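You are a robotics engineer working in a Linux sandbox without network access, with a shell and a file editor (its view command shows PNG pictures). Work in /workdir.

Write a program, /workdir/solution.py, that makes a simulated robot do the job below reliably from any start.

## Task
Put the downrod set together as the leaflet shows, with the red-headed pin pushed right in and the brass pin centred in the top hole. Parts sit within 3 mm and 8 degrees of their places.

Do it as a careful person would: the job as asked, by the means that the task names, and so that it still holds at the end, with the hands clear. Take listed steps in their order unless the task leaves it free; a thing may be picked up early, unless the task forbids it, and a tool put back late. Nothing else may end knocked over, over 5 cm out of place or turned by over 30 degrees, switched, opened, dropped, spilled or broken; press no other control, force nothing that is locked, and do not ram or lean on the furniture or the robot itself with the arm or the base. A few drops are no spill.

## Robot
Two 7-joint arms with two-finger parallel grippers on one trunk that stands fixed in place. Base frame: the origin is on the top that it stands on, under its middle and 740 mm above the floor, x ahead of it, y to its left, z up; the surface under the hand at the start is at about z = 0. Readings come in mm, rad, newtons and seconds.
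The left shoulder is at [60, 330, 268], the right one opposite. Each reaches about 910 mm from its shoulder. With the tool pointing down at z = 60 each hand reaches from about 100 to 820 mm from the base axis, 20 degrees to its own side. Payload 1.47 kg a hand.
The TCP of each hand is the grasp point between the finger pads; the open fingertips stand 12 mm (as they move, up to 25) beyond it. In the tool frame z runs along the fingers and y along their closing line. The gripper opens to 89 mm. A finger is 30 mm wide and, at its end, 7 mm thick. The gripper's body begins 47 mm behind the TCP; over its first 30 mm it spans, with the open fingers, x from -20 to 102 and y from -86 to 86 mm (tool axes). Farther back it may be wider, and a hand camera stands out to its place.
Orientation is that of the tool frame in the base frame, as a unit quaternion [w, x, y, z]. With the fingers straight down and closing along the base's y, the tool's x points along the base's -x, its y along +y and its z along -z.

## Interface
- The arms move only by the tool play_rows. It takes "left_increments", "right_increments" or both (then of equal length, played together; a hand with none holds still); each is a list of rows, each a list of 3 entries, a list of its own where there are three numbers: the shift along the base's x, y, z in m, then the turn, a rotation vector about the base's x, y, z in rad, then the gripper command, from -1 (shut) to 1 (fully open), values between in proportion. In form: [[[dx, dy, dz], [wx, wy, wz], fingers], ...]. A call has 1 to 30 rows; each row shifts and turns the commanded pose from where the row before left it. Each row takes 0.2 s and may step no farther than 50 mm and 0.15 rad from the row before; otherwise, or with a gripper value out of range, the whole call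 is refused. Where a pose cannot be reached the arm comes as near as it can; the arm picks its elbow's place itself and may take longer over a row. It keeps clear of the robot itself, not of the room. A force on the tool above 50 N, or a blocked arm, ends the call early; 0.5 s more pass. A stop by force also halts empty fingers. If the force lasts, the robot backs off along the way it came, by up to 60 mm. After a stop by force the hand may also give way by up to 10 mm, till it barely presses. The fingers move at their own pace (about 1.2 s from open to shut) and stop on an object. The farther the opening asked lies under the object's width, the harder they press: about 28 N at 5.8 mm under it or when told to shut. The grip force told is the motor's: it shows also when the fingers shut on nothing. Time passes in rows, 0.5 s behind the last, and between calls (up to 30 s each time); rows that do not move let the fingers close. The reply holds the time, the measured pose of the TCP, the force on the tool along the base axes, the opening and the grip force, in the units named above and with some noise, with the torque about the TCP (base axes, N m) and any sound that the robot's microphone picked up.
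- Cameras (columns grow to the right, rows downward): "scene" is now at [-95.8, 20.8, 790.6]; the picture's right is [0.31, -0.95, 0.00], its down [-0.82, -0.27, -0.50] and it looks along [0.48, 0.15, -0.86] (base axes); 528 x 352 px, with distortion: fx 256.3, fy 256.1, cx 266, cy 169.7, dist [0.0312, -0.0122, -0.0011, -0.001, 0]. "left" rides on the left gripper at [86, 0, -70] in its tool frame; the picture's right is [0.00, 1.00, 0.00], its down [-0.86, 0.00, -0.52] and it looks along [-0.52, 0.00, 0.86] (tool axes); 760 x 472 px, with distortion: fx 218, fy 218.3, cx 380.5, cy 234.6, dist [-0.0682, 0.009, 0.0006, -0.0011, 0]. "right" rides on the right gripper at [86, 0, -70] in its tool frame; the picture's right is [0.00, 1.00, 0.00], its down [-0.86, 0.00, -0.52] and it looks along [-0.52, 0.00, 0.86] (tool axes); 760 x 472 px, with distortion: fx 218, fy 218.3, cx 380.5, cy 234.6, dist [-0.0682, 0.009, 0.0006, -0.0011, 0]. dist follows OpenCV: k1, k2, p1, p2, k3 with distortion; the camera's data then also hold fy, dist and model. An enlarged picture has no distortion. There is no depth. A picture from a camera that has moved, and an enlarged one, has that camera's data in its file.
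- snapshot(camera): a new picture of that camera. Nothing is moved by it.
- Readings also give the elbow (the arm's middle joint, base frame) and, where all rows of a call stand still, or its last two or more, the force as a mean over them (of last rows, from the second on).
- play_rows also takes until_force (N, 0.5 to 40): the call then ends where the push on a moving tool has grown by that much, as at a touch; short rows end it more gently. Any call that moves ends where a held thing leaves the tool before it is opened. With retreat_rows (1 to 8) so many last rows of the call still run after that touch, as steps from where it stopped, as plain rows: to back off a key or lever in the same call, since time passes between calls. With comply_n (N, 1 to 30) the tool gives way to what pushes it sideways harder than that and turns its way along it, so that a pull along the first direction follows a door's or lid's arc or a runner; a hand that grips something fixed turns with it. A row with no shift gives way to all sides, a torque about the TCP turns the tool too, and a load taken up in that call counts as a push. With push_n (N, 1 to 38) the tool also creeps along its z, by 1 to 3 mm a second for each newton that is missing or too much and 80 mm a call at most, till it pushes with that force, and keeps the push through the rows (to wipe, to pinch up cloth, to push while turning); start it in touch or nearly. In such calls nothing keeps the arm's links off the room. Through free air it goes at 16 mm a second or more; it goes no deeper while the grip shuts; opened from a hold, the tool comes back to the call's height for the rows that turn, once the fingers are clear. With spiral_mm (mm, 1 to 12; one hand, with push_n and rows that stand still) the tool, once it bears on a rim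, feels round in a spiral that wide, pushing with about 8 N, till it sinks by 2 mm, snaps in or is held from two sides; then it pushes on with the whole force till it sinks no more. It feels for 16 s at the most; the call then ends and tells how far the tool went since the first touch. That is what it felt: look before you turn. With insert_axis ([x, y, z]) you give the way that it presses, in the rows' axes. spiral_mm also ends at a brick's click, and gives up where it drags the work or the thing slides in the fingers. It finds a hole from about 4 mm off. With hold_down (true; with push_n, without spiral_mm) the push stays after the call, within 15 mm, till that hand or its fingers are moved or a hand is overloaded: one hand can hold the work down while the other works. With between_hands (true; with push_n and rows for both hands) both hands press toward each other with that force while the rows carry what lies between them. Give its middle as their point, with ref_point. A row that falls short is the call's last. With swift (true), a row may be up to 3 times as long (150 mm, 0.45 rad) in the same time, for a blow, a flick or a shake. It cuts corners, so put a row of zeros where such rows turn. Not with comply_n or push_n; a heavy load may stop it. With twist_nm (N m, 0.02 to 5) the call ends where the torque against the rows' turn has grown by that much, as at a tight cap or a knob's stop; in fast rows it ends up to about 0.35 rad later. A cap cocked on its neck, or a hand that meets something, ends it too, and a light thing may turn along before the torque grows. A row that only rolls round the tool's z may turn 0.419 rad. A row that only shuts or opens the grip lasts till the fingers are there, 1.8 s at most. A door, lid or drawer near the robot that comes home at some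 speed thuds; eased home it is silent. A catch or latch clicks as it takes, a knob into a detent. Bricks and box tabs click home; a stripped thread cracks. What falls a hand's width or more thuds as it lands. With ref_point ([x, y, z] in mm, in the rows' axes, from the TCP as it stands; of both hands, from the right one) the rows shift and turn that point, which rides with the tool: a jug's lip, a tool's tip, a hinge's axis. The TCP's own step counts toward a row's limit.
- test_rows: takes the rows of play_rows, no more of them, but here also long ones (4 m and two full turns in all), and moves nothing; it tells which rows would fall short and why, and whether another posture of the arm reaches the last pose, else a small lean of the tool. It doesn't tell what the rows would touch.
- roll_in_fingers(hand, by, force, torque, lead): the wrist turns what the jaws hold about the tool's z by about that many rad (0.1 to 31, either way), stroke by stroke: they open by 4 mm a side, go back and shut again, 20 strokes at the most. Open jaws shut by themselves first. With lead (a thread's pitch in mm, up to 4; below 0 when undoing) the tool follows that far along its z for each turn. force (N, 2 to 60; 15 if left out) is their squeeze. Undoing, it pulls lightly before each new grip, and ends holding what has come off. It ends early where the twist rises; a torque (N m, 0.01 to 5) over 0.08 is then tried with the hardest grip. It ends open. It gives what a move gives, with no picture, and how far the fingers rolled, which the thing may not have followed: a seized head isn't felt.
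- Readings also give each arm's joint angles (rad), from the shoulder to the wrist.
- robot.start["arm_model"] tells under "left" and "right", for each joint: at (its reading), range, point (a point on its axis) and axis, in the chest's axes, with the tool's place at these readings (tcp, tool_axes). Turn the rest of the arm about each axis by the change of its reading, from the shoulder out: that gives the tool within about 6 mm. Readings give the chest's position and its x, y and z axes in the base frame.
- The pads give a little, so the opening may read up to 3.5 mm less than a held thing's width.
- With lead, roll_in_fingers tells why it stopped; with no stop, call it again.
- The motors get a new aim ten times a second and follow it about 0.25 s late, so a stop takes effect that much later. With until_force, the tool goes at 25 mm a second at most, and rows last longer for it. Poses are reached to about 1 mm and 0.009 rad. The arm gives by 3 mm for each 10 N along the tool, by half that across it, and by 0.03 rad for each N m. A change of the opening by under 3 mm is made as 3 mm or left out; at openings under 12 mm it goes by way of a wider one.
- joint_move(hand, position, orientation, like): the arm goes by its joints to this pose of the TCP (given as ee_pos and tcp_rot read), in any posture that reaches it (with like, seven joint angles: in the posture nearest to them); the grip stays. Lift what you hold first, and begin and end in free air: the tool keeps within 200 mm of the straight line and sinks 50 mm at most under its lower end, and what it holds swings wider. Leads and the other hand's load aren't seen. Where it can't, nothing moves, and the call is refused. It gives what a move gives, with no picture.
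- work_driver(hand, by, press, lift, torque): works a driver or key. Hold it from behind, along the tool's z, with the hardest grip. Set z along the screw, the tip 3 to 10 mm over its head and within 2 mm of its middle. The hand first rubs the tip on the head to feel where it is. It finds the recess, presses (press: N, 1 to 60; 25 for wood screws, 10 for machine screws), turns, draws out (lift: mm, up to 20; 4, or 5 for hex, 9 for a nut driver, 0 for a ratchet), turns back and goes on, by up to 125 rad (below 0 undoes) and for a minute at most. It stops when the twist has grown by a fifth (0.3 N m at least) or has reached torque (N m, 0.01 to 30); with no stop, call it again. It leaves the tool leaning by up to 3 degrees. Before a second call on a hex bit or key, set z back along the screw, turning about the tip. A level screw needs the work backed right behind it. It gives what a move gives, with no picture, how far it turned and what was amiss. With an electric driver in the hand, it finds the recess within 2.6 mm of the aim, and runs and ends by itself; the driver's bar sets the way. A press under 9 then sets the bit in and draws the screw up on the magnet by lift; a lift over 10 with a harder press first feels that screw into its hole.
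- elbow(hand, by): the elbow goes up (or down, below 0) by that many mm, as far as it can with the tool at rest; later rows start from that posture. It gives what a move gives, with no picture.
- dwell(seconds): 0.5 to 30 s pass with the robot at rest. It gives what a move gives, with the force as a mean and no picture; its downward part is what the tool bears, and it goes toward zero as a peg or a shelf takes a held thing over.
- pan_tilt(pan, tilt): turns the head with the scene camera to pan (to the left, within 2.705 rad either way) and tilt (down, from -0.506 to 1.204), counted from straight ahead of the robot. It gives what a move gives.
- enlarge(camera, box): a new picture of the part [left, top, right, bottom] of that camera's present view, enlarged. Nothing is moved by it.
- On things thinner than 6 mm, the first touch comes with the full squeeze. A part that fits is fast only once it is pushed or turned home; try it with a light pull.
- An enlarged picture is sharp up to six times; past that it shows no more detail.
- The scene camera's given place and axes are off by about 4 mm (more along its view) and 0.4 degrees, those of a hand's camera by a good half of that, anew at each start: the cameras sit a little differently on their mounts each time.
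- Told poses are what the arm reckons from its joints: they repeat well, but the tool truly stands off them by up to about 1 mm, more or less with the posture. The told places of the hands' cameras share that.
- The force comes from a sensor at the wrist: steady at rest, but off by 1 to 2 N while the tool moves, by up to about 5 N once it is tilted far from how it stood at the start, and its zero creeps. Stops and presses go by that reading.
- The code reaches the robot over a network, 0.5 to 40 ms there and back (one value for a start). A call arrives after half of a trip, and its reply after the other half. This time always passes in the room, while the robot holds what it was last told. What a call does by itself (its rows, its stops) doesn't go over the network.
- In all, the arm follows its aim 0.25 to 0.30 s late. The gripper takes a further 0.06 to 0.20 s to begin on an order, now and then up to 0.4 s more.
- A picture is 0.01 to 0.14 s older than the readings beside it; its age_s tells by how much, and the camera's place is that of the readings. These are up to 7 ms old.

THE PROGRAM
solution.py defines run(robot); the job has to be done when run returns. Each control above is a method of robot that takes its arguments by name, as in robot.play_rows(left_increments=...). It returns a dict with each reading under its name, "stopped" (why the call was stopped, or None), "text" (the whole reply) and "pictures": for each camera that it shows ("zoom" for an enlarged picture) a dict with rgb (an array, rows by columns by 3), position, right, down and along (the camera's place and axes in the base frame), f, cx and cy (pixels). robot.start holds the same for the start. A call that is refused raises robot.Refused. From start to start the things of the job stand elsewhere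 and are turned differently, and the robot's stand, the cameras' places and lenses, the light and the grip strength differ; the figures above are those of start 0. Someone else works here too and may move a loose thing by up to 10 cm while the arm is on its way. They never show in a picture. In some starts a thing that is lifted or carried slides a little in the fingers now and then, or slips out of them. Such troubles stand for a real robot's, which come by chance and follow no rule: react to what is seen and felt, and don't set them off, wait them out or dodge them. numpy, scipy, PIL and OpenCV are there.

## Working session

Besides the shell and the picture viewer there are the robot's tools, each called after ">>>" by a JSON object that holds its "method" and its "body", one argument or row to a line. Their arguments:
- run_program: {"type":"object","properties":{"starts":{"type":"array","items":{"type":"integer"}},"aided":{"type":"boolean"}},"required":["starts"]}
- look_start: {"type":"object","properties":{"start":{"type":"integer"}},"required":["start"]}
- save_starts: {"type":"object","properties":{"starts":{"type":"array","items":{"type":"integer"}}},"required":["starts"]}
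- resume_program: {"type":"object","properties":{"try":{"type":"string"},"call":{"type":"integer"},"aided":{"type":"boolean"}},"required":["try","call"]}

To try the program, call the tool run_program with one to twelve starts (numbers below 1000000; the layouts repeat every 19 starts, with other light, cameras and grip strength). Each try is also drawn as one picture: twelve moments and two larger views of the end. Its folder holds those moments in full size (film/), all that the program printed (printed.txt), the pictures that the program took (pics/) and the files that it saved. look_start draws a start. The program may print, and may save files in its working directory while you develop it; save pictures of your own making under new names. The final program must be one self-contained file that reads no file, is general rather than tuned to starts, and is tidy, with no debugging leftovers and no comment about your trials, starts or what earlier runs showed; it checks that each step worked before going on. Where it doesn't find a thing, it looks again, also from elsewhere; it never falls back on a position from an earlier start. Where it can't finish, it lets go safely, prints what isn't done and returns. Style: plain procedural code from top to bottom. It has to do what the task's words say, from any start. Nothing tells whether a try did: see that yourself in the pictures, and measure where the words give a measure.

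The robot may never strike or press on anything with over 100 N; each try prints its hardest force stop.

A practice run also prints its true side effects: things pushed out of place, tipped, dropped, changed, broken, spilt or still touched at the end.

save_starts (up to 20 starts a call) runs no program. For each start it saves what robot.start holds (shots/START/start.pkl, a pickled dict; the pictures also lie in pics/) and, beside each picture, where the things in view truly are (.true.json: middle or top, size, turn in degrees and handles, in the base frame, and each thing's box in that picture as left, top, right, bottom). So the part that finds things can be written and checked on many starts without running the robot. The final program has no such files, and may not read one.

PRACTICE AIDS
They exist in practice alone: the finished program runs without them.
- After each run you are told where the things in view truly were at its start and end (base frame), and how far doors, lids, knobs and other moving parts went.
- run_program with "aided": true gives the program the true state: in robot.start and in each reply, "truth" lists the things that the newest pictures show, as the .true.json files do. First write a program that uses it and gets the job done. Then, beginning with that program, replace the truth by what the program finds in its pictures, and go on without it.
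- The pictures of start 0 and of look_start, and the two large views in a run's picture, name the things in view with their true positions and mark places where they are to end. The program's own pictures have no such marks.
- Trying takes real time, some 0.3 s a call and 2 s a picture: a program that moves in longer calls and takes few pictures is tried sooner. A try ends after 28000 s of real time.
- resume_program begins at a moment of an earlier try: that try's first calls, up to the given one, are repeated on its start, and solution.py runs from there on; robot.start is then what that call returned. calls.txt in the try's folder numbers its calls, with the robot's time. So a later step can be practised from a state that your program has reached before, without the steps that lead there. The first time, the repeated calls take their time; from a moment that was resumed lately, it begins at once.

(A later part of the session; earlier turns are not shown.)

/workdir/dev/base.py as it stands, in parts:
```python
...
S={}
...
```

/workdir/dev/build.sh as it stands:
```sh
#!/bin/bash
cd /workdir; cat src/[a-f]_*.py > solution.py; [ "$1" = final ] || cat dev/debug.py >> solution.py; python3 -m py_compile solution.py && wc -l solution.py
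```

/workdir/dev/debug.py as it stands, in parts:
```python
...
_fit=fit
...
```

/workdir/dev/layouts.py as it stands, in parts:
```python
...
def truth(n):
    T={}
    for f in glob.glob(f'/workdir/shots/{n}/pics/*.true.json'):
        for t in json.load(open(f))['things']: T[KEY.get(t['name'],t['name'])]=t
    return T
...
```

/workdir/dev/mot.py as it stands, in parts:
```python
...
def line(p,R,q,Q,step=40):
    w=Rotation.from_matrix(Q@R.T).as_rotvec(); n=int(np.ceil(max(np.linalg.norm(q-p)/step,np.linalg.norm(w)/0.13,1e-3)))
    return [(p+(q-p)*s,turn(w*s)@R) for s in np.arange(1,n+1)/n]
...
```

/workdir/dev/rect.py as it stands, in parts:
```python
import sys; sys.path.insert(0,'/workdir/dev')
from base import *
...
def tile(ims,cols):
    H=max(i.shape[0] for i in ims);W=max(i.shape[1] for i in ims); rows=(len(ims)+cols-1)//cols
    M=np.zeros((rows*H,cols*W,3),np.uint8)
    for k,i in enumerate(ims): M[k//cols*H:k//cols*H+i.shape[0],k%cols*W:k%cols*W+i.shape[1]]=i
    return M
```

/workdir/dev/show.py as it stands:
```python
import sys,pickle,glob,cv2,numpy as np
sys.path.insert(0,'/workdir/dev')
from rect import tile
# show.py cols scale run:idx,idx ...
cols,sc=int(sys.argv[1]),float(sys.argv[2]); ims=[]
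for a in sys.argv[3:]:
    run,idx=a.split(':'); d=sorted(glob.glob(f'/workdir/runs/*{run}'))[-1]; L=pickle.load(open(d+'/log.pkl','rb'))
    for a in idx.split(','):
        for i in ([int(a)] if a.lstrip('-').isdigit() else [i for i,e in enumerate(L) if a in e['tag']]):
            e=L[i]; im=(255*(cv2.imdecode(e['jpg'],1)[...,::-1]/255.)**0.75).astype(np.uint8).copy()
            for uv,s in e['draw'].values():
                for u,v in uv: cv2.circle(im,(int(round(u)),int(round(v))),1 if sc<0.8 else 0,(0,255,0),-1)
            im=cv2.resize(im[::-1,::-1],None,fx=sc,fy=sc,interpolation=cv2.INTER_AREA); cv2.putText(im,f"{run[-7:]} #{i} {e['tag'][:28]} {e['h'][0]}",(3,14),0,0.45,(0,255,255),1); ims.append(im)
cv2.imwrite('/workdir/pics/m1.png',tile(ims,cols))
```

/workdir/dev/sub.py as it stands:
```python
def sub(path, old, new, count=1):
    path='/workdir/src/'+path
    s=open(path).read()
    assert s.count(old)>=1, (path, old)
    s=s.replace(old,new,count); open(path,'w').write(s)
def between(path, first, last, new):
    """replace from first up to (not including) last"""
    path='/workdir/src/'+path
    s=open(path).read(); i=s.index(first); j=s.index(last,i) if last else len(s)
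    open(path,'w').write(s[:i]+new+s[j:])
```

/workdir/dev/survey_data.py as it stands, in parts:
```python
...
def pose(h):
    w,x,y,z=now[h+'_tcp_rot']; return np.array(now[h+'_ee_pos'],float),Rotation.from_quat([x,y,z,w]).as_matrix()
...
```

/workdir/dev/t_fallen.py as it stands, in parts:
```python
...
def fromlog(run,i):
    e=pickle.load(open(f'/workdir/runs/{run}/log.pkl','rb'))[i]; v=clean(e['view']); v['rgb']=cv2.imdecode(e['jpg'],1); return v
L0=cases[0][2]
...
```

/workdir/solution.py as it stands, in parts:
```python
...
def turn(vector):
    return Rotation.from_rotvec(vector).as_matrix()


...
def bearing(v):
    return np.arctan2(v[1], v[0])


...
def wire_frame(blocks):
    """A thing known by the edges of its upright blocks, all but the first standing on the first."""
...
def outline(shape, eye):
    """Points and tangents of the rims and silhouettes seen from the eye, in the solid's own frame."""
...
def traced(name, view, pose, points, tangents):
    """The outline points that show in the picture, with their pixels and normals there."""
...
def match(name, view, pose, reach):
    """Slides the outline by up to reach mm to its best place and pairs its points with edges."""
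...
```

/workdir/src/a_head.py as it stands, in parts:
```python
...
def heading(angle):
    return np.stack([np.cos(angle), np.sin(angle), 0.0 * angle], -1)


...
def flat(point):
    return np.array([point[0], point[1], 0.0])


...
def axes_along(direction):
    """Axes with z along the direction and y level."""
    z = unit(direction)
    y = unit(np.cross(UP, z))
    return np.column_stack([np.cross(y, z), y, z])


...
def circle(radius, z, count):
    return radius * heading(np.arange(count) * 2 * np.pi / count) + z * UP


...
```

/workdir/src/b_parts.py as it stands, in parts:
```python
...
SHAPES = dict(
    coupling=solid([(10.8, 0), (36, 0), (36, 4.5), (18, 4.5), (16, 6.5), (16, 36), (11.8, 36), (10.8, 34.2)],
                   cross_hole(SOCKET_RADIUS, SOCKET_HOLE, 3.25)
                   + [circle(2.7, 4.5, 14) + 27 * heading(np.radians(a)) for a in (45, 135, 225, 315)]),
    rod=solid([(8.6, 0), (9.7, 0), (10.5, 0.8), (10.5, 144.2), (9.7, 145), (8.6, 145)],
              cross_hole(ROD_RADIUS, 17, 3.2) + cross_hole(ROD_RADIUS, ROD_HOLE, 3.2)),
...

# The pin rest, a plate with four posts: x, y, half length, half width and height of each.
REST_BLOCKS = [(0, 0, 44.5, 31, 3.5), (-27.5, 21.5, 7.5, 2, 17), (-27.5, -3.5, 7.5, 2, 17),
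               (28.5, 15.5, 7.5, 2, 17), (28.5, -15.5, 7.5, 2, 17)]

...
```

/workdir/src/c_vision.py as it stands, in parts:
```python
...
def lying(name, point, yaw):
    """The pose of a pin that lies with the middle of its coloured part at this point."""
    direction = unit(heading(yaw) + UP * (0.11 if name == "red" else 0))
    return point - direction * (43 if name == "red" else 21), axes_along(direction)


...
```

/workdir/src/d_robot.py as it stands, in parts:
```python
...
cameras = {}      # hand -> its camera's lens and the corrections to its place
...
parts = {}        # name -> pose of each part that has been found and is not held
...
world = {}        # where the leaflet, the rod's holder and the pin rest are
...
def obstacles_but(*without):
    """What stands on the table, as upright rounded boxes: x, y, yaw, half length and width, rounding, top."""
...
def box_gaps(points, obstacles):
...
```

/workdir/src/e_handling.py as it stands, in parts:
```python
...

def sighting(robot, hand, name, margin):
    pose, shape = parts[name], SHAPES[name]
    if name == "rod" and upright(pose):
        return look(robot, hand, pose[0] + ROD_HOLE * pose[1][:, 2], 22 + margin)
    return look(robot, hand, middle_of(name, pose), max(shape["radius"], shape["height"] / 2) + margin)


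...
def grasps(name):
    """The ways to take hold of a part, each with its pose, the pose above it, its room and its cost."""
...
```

```bash
cd /workdir && awk '$1>=565 && $1<=625' runs/023_start18/log.txt | cut -c1-200 | head -50; grep -h "scan #" runs/023_start18/log.txt | cut -c1-250 | head -8; python3 dev/layouts.py | sed -n '12p;19p'
```

```text
 568.1 r measure_set<check_seat 11 [354.  -26.8 198.1] yaw 106 lean 0 F [0.5, 0.2, -0.6] w 57.6 q [ 0.7 -0.1  0.1  2.3  0.   1.  -1.1]  
 568.1   fit rod refit_rod<measure_set # [82] 0.70 at [353.97 -27.29   5.55] d [-0.2  -0.31  0.55] rot [-0.21 -0.02 -0.07] yaw 105.7
 568.1   fit ball check_seat<step # [83] 0.55 at [353.64 -27.18  65.52] d [-0.28 -0.42 -0.48] rot [0.68 0.1  0.  ] yaw 0.0
 568.1 == STEP brass
 572.1 r approach<pick 9 [ 268.  -137.2  170.4] yaw 86 lean 0 F [0.4, 0.3, -0.8] w 17.6 q [ 0.7 -0.6  0.   2.8  0.   1.  -0.8]  
 572.1   scan # 84 {'brass': [333.0, -118.0]} (array([ 289.42, -123.74]), 0)
 572.1   fit brass measure<pick # [85] 0.70 at [ 331.13 -138.09    3.  ] d [0.07 0.69 0.  ] rot [0.   0.   0.58] yaw 0.0
 580.1 r approach<pick 29 [ 330.4 -144.7   71.9] yaw -94 lean 0 F [0.5, 0.5, -0.7] w 17.6 q [-0.  -0.2  0.7  2.7  0.2  0.6  2.1]  
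 580.9   fit brass measure<pick # [85] 0.70 at [ 331.13 -138.09    3.  ] d [ 0. -0.  0.] rot [0. 0. 0.] yaw 0.0
 580.9   fit brass measure<pick # [85, 86] 0.70 at [ 330.66 -137.52    5.12] d [-2.12  0.52  0.53] rot [-0.32 -0.71 -0.  ] yaw 85.7
 580.9 !! SETBACK there is no room to work with the brass pin
 584.4 r recover<run 11 [ 331.1 -145.1  281. ] yaw -94 lean 0 F [0.3, 0.3, -0.6] w 17.6 q [ 0.  -0.6  0.5  2.4  0.3  1.3  2. ]  
 585.4   elbow [ 0.2 -0.5  0.3  2.4  0.2  1.3  2.1] [ 0.38 -0.44  0.5 ]
 585.4   scan # 87 {} (array([ 290.14, -126.11]), 0)
 585.4 == STEP brass
 588.6 r approach<pick 9 [393.9 -92.8 175.1] yaw -94 lean 1 F [0.6, 0.3, -0.5] w 17.6 q [ 0.2 -0.2  0.4  2.4  0.1  0.9  2.2]  
 589.5   scan # 88 {} (array([ 290.44, -126.19]), 0)
 589.5   fit brass measure<pick # [89] 0.75 at [ 330.78 -137.78    5.12] d [ 0.13 -0.26  0.  ] rot [-0.    0.    0.07] yaw 85.8
 592.6 r approach<pick 8 [ 329.4 -144.3   71.6] yaw -94 lean 1 F [0.5, 0.4, -0.6] w 17.6 q [ 0.2 -0.2  0.4  2.8  0.2  0.6  2.1]  
 593.5   fit brass measure<pick # [89] 0.75 at [ 330.78 -137.78    5.12] d [ 0. -0.  0.] rot [ 0. -0.  0.] yaw 85.8
 593.5   fit brass measure<pick # [89, 90] 0.73 at [ 330.72 -137.69    5.33] d [-0.21  0.07  0.09] rot [ 0.    0.02 -0.  ] yaw 85.8
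 593.5 !! SETBACK there is no room to work with the brass pin
 597.0 r recover<run 11 [ 330.2 -144.8  280.4] yaw -94 lean 1 F [0.4, 0.5, -0.8] w 17.6 q [ 0.2 -0.6  0.3  2.4  0.2  1.3  2.1]  
 597.0   scan # 91 {} (array([ 290.2 , -125.76]), 0)
 597.0 == STEP brass
 600.2 r approach<pick 9 [394.  -92.8 174.3] yaw -94 lean 1 F [0.3, 0.3, -0.8] w 17.6 q [ 0.2 -0.1  0.4  2.4  0.1  0.9  2.2]  
 601.1   scan # 92 {} (array([ 290.23, -125.96]), 0)
 601.1   fit brass measure<pick # [93] 0.75 at [ 330.67 -137.84    5.33] d [-0.06 -0.15  0.  ] rot [-0.    0.    0.14] yaw 85.9
 609.4 r approach<pick 30 [ 325.8 -145.8   73.3] yaw 86 lean 12 F [0.6, 0.3, -0.5] w 17.6 q [ 0.5 -0.3  0.1  2.9 -0.2  0.4 -0.6]  
 609.4   fit brass measure<pick # [93] 0.75 at [ 330.72 -137.84    5.33] d [ 0.05 -0.    0.  ] rot [-0.    0.    0.05] yaw 86.0
 609.4   fit brass measure<pick # [93, 94] 0.70 at [ 330.68 -137.74    5.63] d [-0.29  0.04  0.1 ] rot [0.25 1.35 0.  ] yaw -93.9
 611.5 r approach<pick 4 [ 270.  -140.6  174.6] yaw 86 lean 1 F [0.5, 0.2, -0.7] w 17.6 q [ 0.7 -0.6  0.1  2.7  0.   1.  -0.8]  
 611.5   scan # 95 {} (array([ 288.93, -123.8 ]), 0)
 611.5   fit brass measure<pick # [96] 0.71 at [ 330.3  -137.43    5.63] d [-0.38  0.31  0.  ] rot [ 0.   -0.   -0.37] yaw -94.3
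 619.4 r approach<pick 29 [ 330.2 -144.4   74.3] yaw -94 lean 1 F [0.5, 0.2, -0.7] w 17.6 q [-0.  -0.2  0.7  2.7  0.2  0.6  2.1]  
 620.3   fit brass measure<pick # [96] 0.71 at [ 330.3  -137.43    5.63] d [-0.  0.  0.] rot [-0. -0. -0.] yaw -94.3
 620.3   fit brass measure<pick # [96, 97] 0.70 at [ 330.58 -137.52    4.87] d [ 0.76 -0.29 -0.06] rot [-0.36 -1.27  0.  ] yaw 85.7
 620.3 !! SETBACK there is no room to work with the brass pin
 623.7 r recover<run 11 [ 330.  -144.   279.5] yaw -94 lean 1 F [0.6, 0.5, -0.8] w 17.6 q [ 0.  -0.6  0.5  2.4  0.2  1.3  2. ]  
 624.7   elbow [ 0.2 -0.5  0.3  2.4  0.2  1.3  2.1] [-0.05 -0.19 -0.45]
 624.7   scan # 98 {} (array([ 290.01, -125.95]), 0)
 624.7 == STEP brass
  35.8   scan # 0 {'coupling': [322.0, -17.0], 'cup': [369.0, -279.0], 'ring': [415.0, 326.0], 'rod': [368.0, 260.0], 'ball': [249.0, 77.0], 'brass': [331.0, -116.0], 'red': [155.0, -210.0]} (array([ 288.63, -121.79]), 0)
  40.8   scan # 1 {'coupling': [322.0, -18.0], 'ring': [415.0, 325.0], 'rod': [368.0, 257.0], 'ball': [250.0, 75.0], 'brass': [331.0, -117.0], 'red': [157.0, -208.0], 'cover': [143.0, 74.0]} (array([ 288.63, -121.79]), 0)
  48.6   scan # 2 {'coupling': [324.0, -17.0], 'brass': [334.0, -115.0], 'red': [158.0, -211.0]} (array([ 288.63, -121.79]), 0)
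 152.2   scan # 15 {'ring': [417.0, 322.0], 'rod': [370.0, 256.0], 'ball': [252.0, 73.0], 'brass': [333.0, -120.0], 'cover': [145.0, 72.0]} (array([ 291.33, -121.78]), 0)
 189.4   scan # 22 {'brass': [334.0, -115.0], 'red': [159.0, -212.0]} (array([ 289.82, -124.85]), 0)
 232.7   scan # 27 {'cover': [145.0, 72.0], 'red': [140.0, -99.0]} (array([ 289.82, -124.85]), 0)
 246.5   scan # 30 {'ball': [252.0, 74.0], 'cover': [145.0, 72.0]} (array([ 289.82, -124.85]), 0)
 262.7   scan # 33 {'ball': [252.0, 74.0], 'cover': [145.0, 72.0], 'red': [141.0, -103.0]} (array([ 289.82, -124.85]), 0)
11 {'coupling': [137, -241], 'rod': [152, 88], 'red': [211, -294], 'cover': [195, -91], 'ring': [288, 4], 'cup': [517, -367], 'ball': [466, -169], 'brass': [395, -121], 'leaflet': [526, 68]}
18 {'coupling': [323, -20], 'rod': [370, 255], 'red': [158, -212], 'cover': [145, 72], 'ring': [416, 322], 'cup': [370, -281], 'ball': [252, 73], 'brass': [332, -117], 'leaflet': [608, 120]}
```

```bash
cd /workdir && python3 dev/show.py 2 1.0 023_start18:84,85,86,94 && python3 - <<'EOF'
import sys; sys.path.insert(0,'dev')
from layouts import truth
for n in range(19):
    T=truth(n); print(n,[ (k,T[k]['centre'],T[k]['yaw']) for k in ('red','brass') if k in T])
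EOF
```

```text
0 [('red', [428.0, 70.0, 5.0], -121.0), ('brass', [302.0, 55.0, 6.0], -131.0)]
1 [('red', [175.0, 247.0, 5.0], -153.0), ('brass', [301.0, 245.0, 3.0], 98.0)]
2 [('red', [322.0, 177.0, 5.0], 22.0), ('brass', [263.0, 257.0, 3.0], 166.0)]
3 [('red', [106.0, 114.0, 5.0], -87.0), ('brass', [440.0, 23.0, 3.0], 57.0)]
4 [('red', [247.0, -65.0, 5.0], -6.0), ('brass', [306.0, -12.0, 3.0], 54.0)]
5 [('red', [233.0, -134.0, 5.0], -26.0), ('brass', [271.0, -46.0, 6.0], -100.0)]
6 [('red', [322.0, -409.0, 5.0], 17.0), ('brass', [310.0, -244.0, 3.0], 155.0)]
7 [('red', [260.0, -115.0, 8.0], 177.0), ('brass', [389.0, 13.0, 3.0], -37.0)]
8 [('red', [207.0, -13.0, 5.0], 39.0)]
9 [('red', [262.0, -124.0, 16.0], -90.0), ('brass', [305.0, 57.0, 3.0], -42.0)]
10 [('red', [355.0, 8.0, 5.0], 95.0), ('brass', [261.0, -54.0, 3.0], -43.0)]
11 [('red', [211.0, -294.0, 5.0], -128.0), ('brass', [395.0, -121.0, 3.0], 17.0)]
12 [('red', [80.0, 72.0, 5.0], 62.0), ('brass', [367.0, 124.0, 3.0], -122.0)]
13 [('red', [188.0, -163.0, 5.0], 27.0), ('brass', [429.0, -201.0, 3.0], 5.0)]
14 [('red', [212.0, 76.0, 16.0], -90.0), ('brass', [356.0, 189.0, 3.0], 53.0)]
15 [('red', [203.0, -74.0, 5.0], -59.0), ('brass', [274.0, 128.0, 3.0], -62.0)]
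16 [('red', [208.0, 95.0, 5.0], 8.0), ('brass', [216.0, 203.0, 3.0], 76.0)]
17 [('red', [172.0, -18.0, 5.0], 27.0), ('brass', [333.0, 136.0, 3.0], -95.0)]
18 [('red', [158.0, -212.0, 5.0], 130.0), ('brass', [332.0, -117.0, 6.0], -94.0)]
```

View /workdir/pics/m1.png

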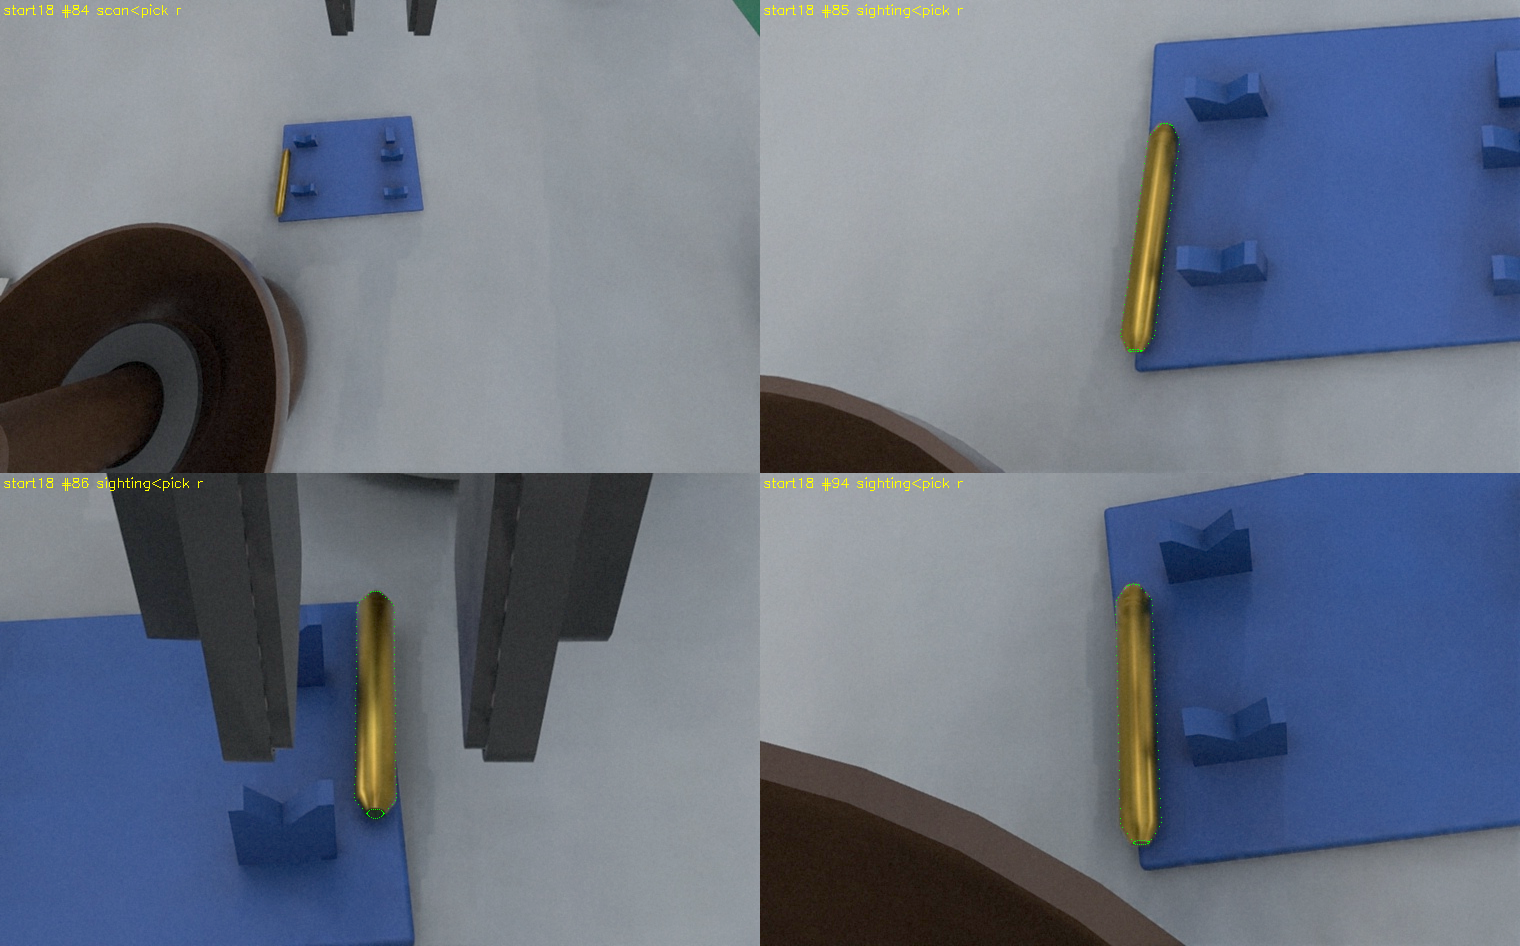

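```bash
cd /workdir && python3 - <<'EOF'
import sys,pickle,glob,cv2,numpy as np
sys.path[:0]=['/workdir','/workdir/dev']
import subprocess; subprocess.run('dev/build.sh',shell=True)
import solution as S
from rect import tile
ims=[]
for run,tag in (('023_start18','sighting'),('023_start9','sighting'),('023_start14','sighting'),('022_start0','sighting'),('022_start5','sighting'),('022_start7','sighting')):
    L=pickle.load(open(f'runs/{run}/log.pkl','rb')); n=0
    sc=[]
    for i,e in enumerate(L):
        if tag in e['tag']:
            im=cv2.imdecode(e['jpg'],1).astype(float)
            sc.append((((im[...,2]>1.4*im[...,0])&(im[...,2]>50)).mean(),i))
    for s,i in sorted(sc)[::-1][:2]:
        im=cv2.imdecode(L[i]['jpg'],1)[...,::-1].copy(); im=(255*(im/255.)**0.7).astype(np.uint8)
        im=cv2.resize(im[::-1,::-1],None,fx=.66,fy=.66,interpolation=cv2.INTER_AREA); cv2.putText(im,f'{run} {i}',(3,14),0,.5,(0,255,255),1); ims.append(im)
cv2.imwrite('pics/m1.png',tile(ims,3))
EOF
```

```text
1941 solution.py
```

View /workdir/pics/m1.png

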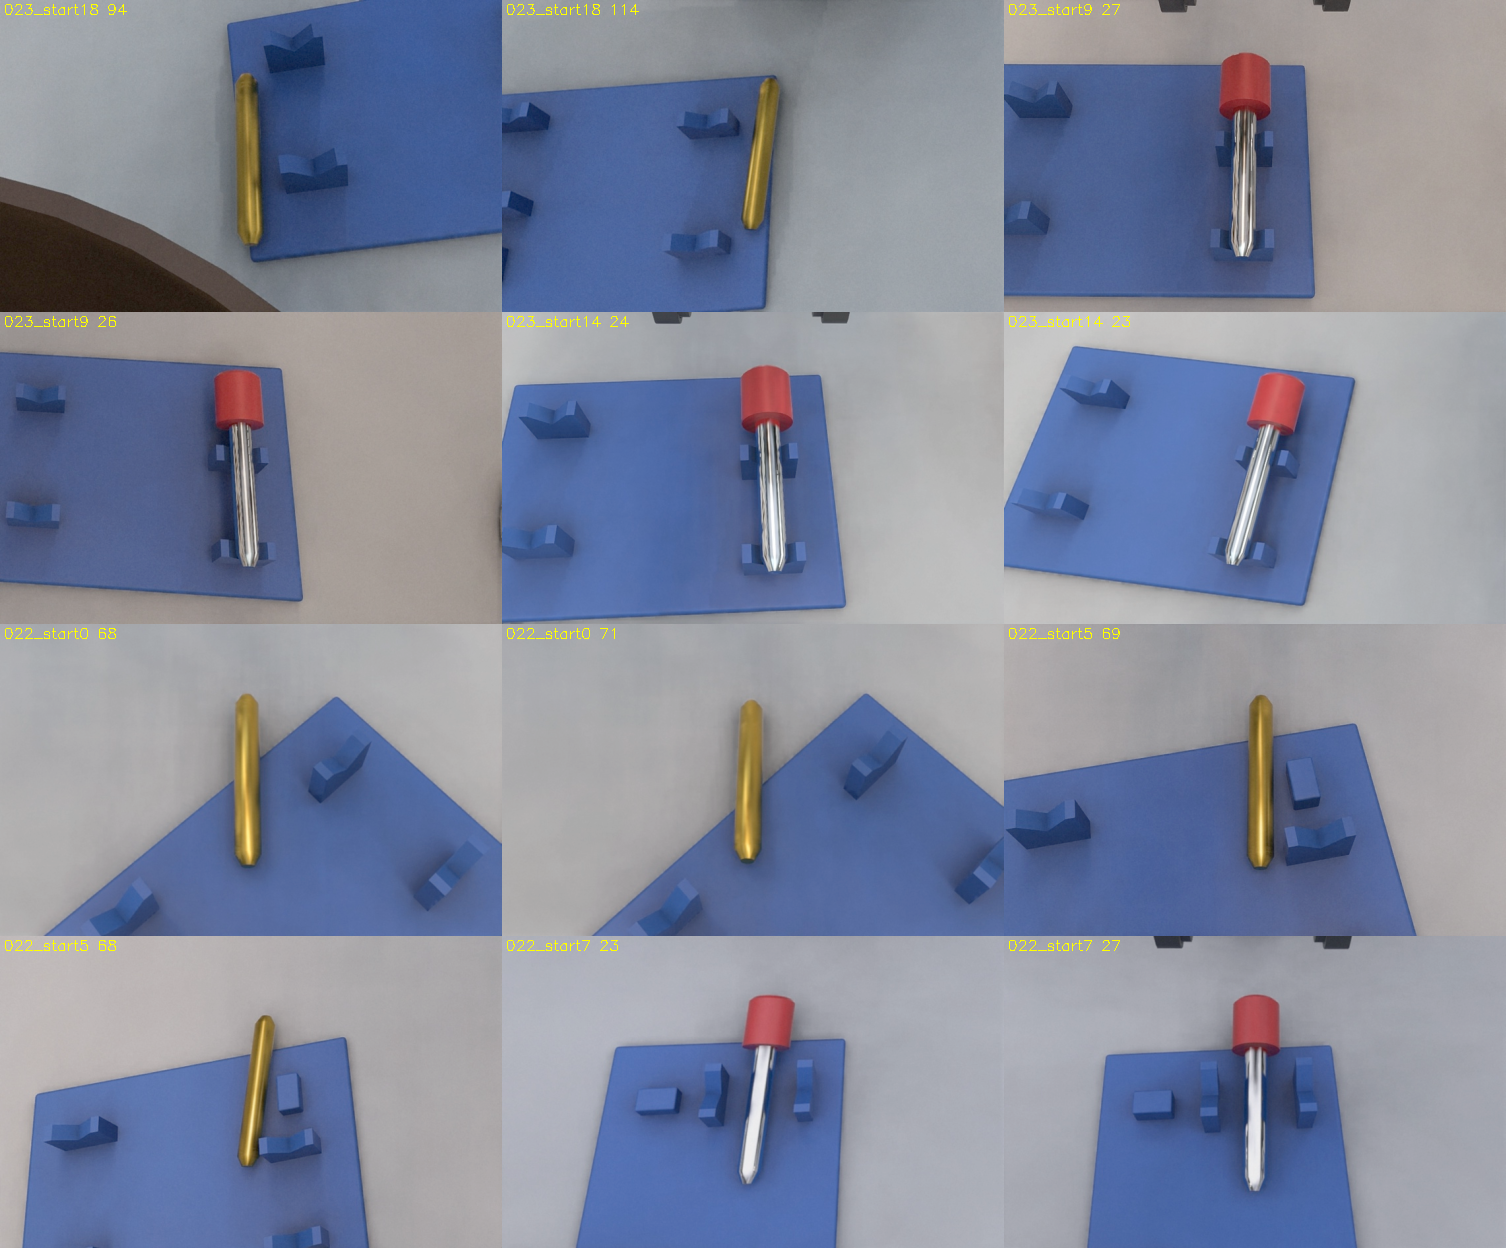

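```bash
cd /workdir && PYTHONPATH=dev python3 - <<'EOF'
from sub import *
sub('src/b_parts.py','''# The pin rest, a plate with four posts: x, y, half length, half width and height of each.
REST_BLOCKS = [(0, 0, 44.5, 31, 3.5), (-27.5, 21.5, 7.5, 2, 17), (-27.5, -3.5, 7.5, 2, 17),
               (28.5, 15.5, 7.5, 2, 17), (28.5, -15.5, 7.5, 2, 17)]''','''# The pin rest, a plate with five posts: x, y, half length, half width and height of each.
REST_BLOCKS = [(0, 0, 44.5, 31, 3.5), (-27.5, 21.5, 7.5, 2, 17), (-27.5, -3.5, 7.5, 2, 17), (-27.5, -18, 3, 5, 9.5),
               (28.5, 15.5, 7.5, 2, 17), (28.5, -15.5, 7.5, 2, 17)]''')
EOF
dev/build.sh final; cat > dev/t_rest.py <<'EOF'
import sys,time; sys.path[:0]=['/workdir','/workdir/dev']
import numpy as np, solution as S, cv2
rng=np.random.default_rng(0)
S.world['leaflet']=(np.array([600.,0,0]),S.LEVEL); O=np.array([300.,-100,0]); S.world['rest']=(O,S.LEVEL)
for h in S.SIDE: S.cameras[h]=dict(known=True)
posts=S.obstacles_but()[-5:]
im=np.full((2,500,700,3),255,np.uint8); P=lambda p:(int(350+(p[0]-O[0])*4.5),int(250-(p[1]-O[1])*4.5))
for k,name in enumerate(('brass','red')):
    for x,y,l,w,t in S.REST_BLOCKS: cv2.rectangle(im[k],P(O+[x-l,y-w,0]),P(O+[x+l,y+w,0]),(200,80,0),1)
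    res=[]
    while len(res)<100:
        c=O+[rng.uniform(-44,44),rng.uniform(-31,31),6.5]; a=rng.uniform(0,6.28)
        ax=S.axes_along(S.heading(a)+S.UP*(0.11 if name=='red' and 0 else 0)); pose=(c-ax[:,2]*S.SHAPES[name]['height']/2,ax)
        if name=='red':
            head=pose[0]+43*ax[:,2]
            if abs(head[0]-O[0])<50 and abs(head[1]-O[1])<36: pose=S.lying('red',S.flat(head)+10*S.UP,a)
        pts=pose[0]+np.arange(1,S.SHAPES[name]['height'],1.)[:,None]*pose[1][:,2]
        r=np.where(np.arange(len(pts))>=35,6.5,3) if name=='red' else 3
        if (S.box_gaps(pts,posts).min(1)<r).any(): continue
        S.parts[name]=pose
        G=[g for g in S.grasps(name) if g['cost']<np.inf]
        best=max(g['room'] for g in G); direct=max([g['room'] for g in G if g['direct']],default=-9)
        res.append((best,direct))
        if best<1.5: cv2.line(im[k],P(pts[0]),P(pts[-1]),(0,0,255) if best<0.5 else (0,200,200),2); cv2.circle(im[k],P(pts[-1]),4,(0,0,0),-1)
    del S.parts[name]
    res=np.array(res); print(name,'any>0.5',(res[:,0]>.5).mean(),'any>1.5',(res[:,0]>1.5).mean(),'direct',(res[:,1]>.5).mean())
cv2.imwrite('/workdir/pics/m1.png',np.hstack(im))
EOF
time python3 dev/t_rest.py
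```

```text
1870 solution.py
brass any>0.5 0.68 any>1.5 0.11 direct 0.66
red any>0.5 0.99 any>1.5 0.99 direct 0.95Traceback (most recent call last):
  File "<stdin>", line 2, in <module>
  File "/workdir/dev/sub.py", line 3, in sub
    s=open(path).read()
      ~~~~^^^^^^
FileNotFoundError: [Errno 2] No such file or directory: '/workdir/src/src/b_parts.py'

real	0m4.710s
user	0m4.862s
sys	0m0.024s
```

View /workdir/pics/m1.png

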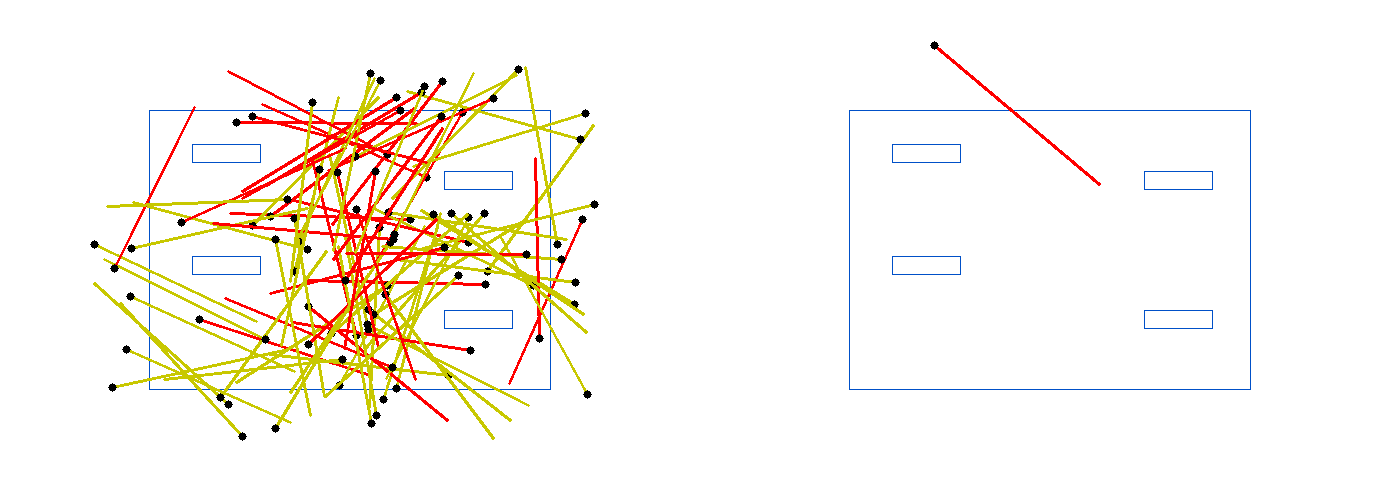

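```bash
cd /workdir && cat dev/sub.py && PYTHONPATH=dev python3 - <<'EOF'
from sub import *
sub('b_parts.py','''# The pin rest, a plate with four posts: x, y, half length, half width and height of each.
REST_BLOCKS = [(0, 0, 44.5, 31, 3.5), (-27.5, 21.5, 7.5, 2, 17), (-27.5, -3.5, 7.5, 2, 17),
               (28.5, 15.5, 7.5, 2, 17), (28.5, -15.5, 7.5, 2, 17)]''','''# The pin rest, a plate with five posts: x, y, half length, half width and height of each.
REST_BLOCKS = [(0, 0, 44.5, 31, 3.5), (-27.5, 21.5, 7.5, 2, 17), (-27.5, -3.5, 7.5, 2, 17), (-27.5, -18, 3, 5, 9.5),
               (28.5, 15.5, 7.5, 2, 17), (28.5, -15.5, 7.5, 2, 17)]''')
EOF
dev/build.sh; cat > dev/t_restfit.py <<'EOF'
import sys,pickle,glob,cv2,numpy as np
sys.path[:0]=['/workdir','/workdir/dev']
import solution as S, re
from rect import tile
np.set_printoptions(precision=2,suppress=True)
ims=[]
for run,idx in (('023_start18',(85,86,94,114)),('023_start9',(26,27)),('023_start14',(23,24)),('022_start0',(68,)),('022_start5',(68,69)),('022_start7',(23,))):
    L=pickle.load(open(f'runs/{run}/log.pkl','rb'))
    m=re.findall(r'\(array\(\[(.*?),(.*?)\]\), (-?\d+)\)',open(f'runs/{run}/log.txt').read())[-1]
    pose=(np.array([float(m[0]),float(m[1]),0]),S.turn(S.UP*np.radians(float(m[2]))))
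    for i in idx:
        v={k:x for k,x in L[i]['view'].items() if isinstance(k,str)}; v['rgb']=cv2.imdecode(L[i]['jpg'],1)
        p,s=S._fit('rest',[v],pose,[3,3,0,0,0,0.03],6)
        print(run,i,p[0],round(np.degrees(S.bearing(p[1][:,0])),1),round(s,2),p[0]-pose[0])
        im=(255*(v['rgb'][...,::-1]/255.)**0.7).astype(np.uint8).copy()
        for u,w in S.traced('rest',v,p,*S.outline(S.SHAPES['rest'],None))[1]: cv2.circle(im,(int(u),int(w)),2,(0,255,0),-1)
        ims.append(cv2.resize(im[::-1,::-1],None,fx=.66,fy=.66,interpolation=cv2.INTER_AREA))
cv2.imwrite('pics/m1.png',tile(ims,3))
EOF
python3 dev/t_restfit.py
```

```text
def sub(path, old, new, count=1):
    path='/workdir/src/'+path
    s=open(path).read()
    assert s.count(old)>=1, (path, old)
    s=s.replace(old,new,count); open(path,'w').write(s)
def between(path, first, last, new):
    """replace from first up to (not including) last"""
    path='/workdir/src/'+path
    s=open(path).read(); i=s.index(first); j=s.index(last,i) if last else len(s)
    open(path,'w').write(s[:i]+new+s[j:])
1941 solution.py
023_start18 85 [ 289.92 -124.56    0.  ] -0.8 0.4 [-0.3   0.99  0.  ]
023_start18 86 [ 290.15 -125.72    0.  ] -0.8 0.36 [-0.07 -0.17  0.  ]
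023_start18 94 [ 289.74 -124.69    0.  ] -0.4 0.38 [-0.48  0.86  0.  ]
023_start18 114 [ 290.17 -125.25    0.  ] -1.3 0.36 [-0.05  0.3   0.  ]
023_start9 26 [ 289.69 -123.87    0.  ] 0.1 0.37 [ 0.56 -2.61  0.  ]
023_start9 27 [ 289.82 -124.84    0.  ] 0.0 0.39 [ 0.69 -3.58  0.  ]
023_start14 23 [239.41  74.75   0.  ] -0.9 0.38 [ 0.05 -0.96  0.  ]
023_start14 24 [239.37  75.15   0.  ] -0.8 0.37 [ 0.01 -0.56  0.  ]
022_start0 68 [289.49  25.2    0.  ] 0.0 0.44 [-0.65 -0.4   0.  ]
022_start5 68 [290.18 -26.19   0.  ] -0.2 0.48 [ 0.51 -1.29  0.  ]
022_start5 69 [289.94 -25.65   0.  ] -0.2 0.45 [ 0.27 -0.75  0.  ]
022_start7 23 [ 289.01 -126.07    0.  ] -0.4 0.35 [-0.53 -0.38  0.  ]
```

View /workdir/pics/m1.png

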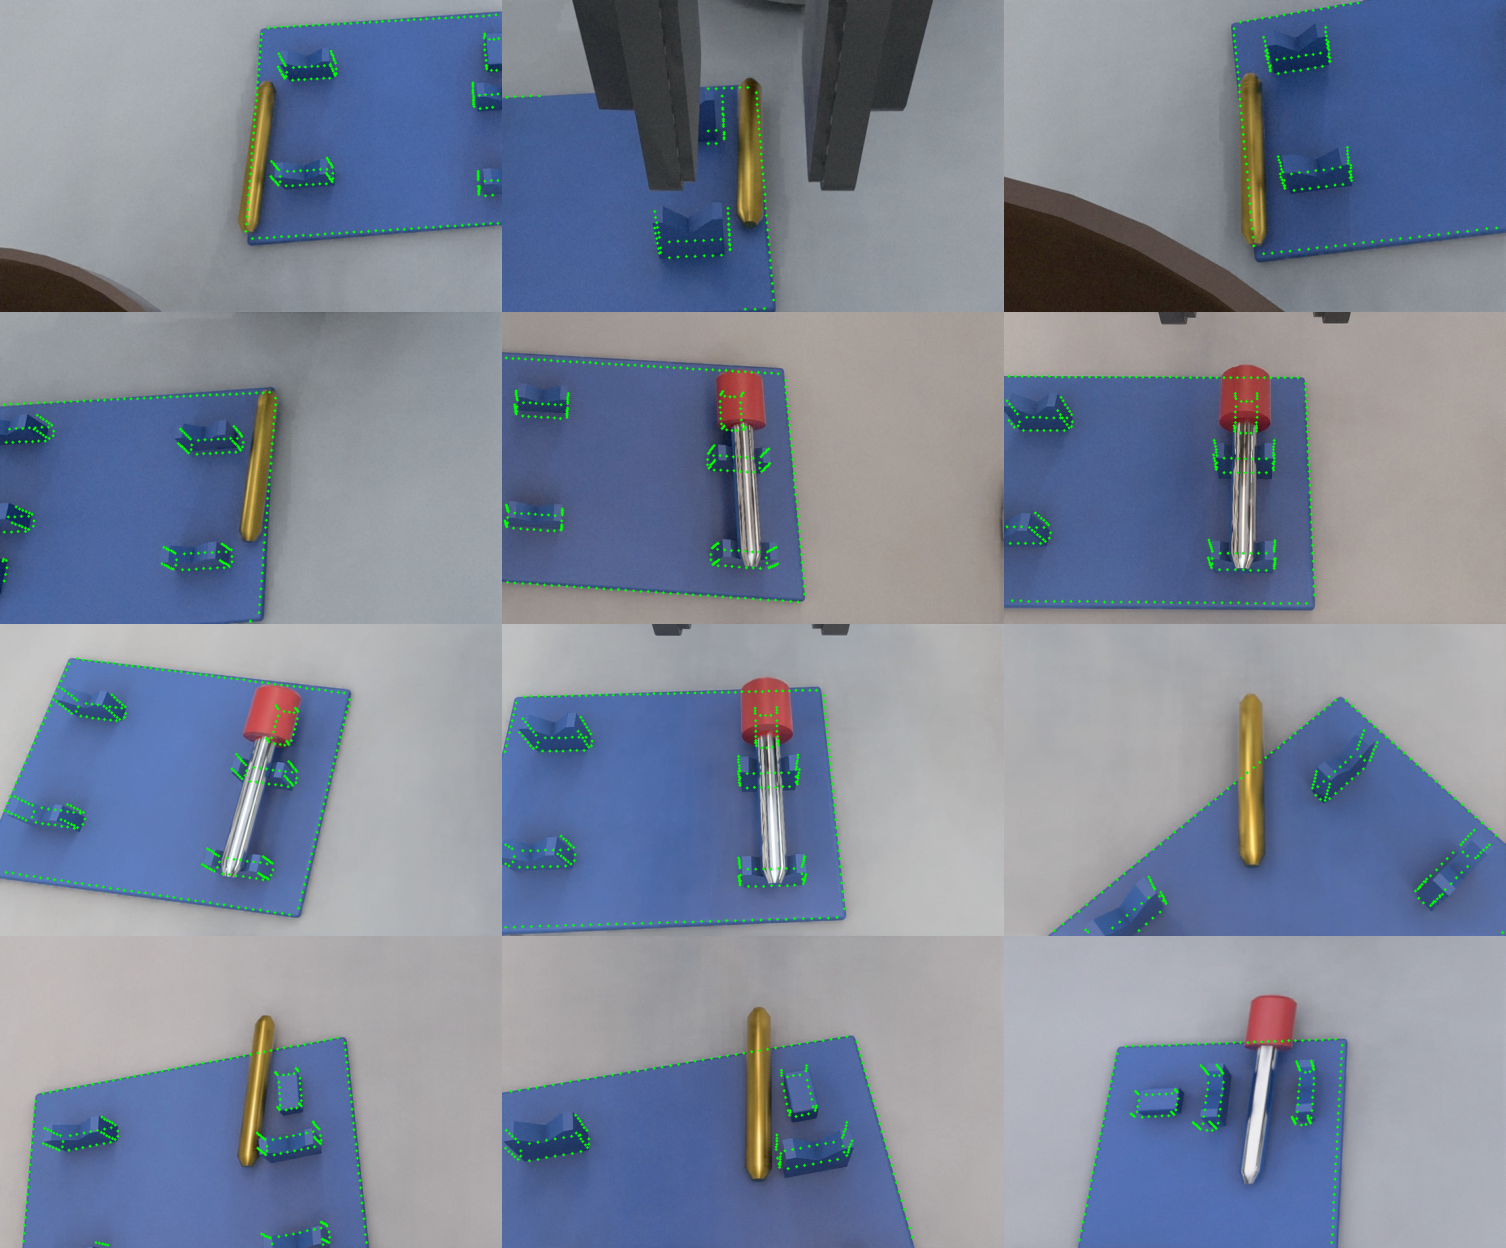

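```bash
cd /workdir && cat > dev/t_restopt.py <<'EOF'
import sys,pickle,glob,cv2,numpy as np
sys.path[:0]=['/workdir','/workdir/dev']
import solution as S, re
np.set_printoptions(precision=2,suppress=True)
V=[]
for run,idx in (('023_start18',(84,85,86,88,89,92,93,94,114)),('023_start9',(25,26,27)),('023_start14',(22,23,24)),('022_start0',(67,68)),('022_start5',(67,68,69)),('022_start7',(22,23))):
    L=pickle.load(open(f'runs/{run}/log.pkl','rb'))
    m=re.findall(r'\(array\(\[(.*?),(.*?)\]\), (-?\d+)\)',open(f'runs/{run}/log.txt').read())[-1]
    pose=(np.array([round(float(m[0])/10)*10,round(float(m[1])/25)*25,0.]),S.LEVEL)
    for i in idx:
        v={k:x for k,x in L[i]['view'].items() if isinstance(k,str)}; v['rgb']=cv2.imdecode(L[i]['jpg'],1); V.append((v,pose))
def blocks(p):
    L,W,T,xa,xb,y1,y2,y3,y4,l,w,h,hy,hl,hw,hh=p
    return [(0,0,L,W,T),(xa,y1,l,w,h),(xa,y2,l,w,h),(xa,hy,hl,hw,hh),(xb,y3,l,w,h),(xb,y4,l,w,h)]
def score(p):
    S.SHAPES['rest']=S.wire_frame(blocks(p)); return np.mean([S.match('rest',v,pose,0.8)['score'] for v,pose in V])
p=np.array([44.5,31,3.5,-27.5,28.5,21.5,-3.5,15.5,-15.5,7.5,2,17,-18,3,5,9.5]); best=score(p); print(best)
for it in range(3):
    for k in range(len(p)):
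        if k in (11,15): continue
        for d in (-1.5,-1,-.5,.5,1,1.5):
            q=p.copy(); q[k]+=d; s=score(q)
            if s>best: best,pb=s,q
        p=pb if 'pb' in dir() else p
    print(best,p)
EOF
time python3 dev/t_restopt.py
```

```text
0.4246223762728304
0.5472461077602623 [ 45.   32.    3.5 -28.   28.   22.   -2.   16.  -16.    7.    2.   17.  -17.    3.    4.5   9.5]
0.5482657175320663 [ 45.   32.    3.5 -28.   28.   22.   -2.   16.  -16.    7.    2.   17.  -16.5   3.    4.5   9.5]
0.5482657175320663 [ 45.   32.    3.5 -28.   28.   22.   -2.   16.  -16.    7.    2.   17.  -16.5   3.    4.5   9.5]
real	1m18.218s
user	1m18.193s
sys	0m0.200s
```

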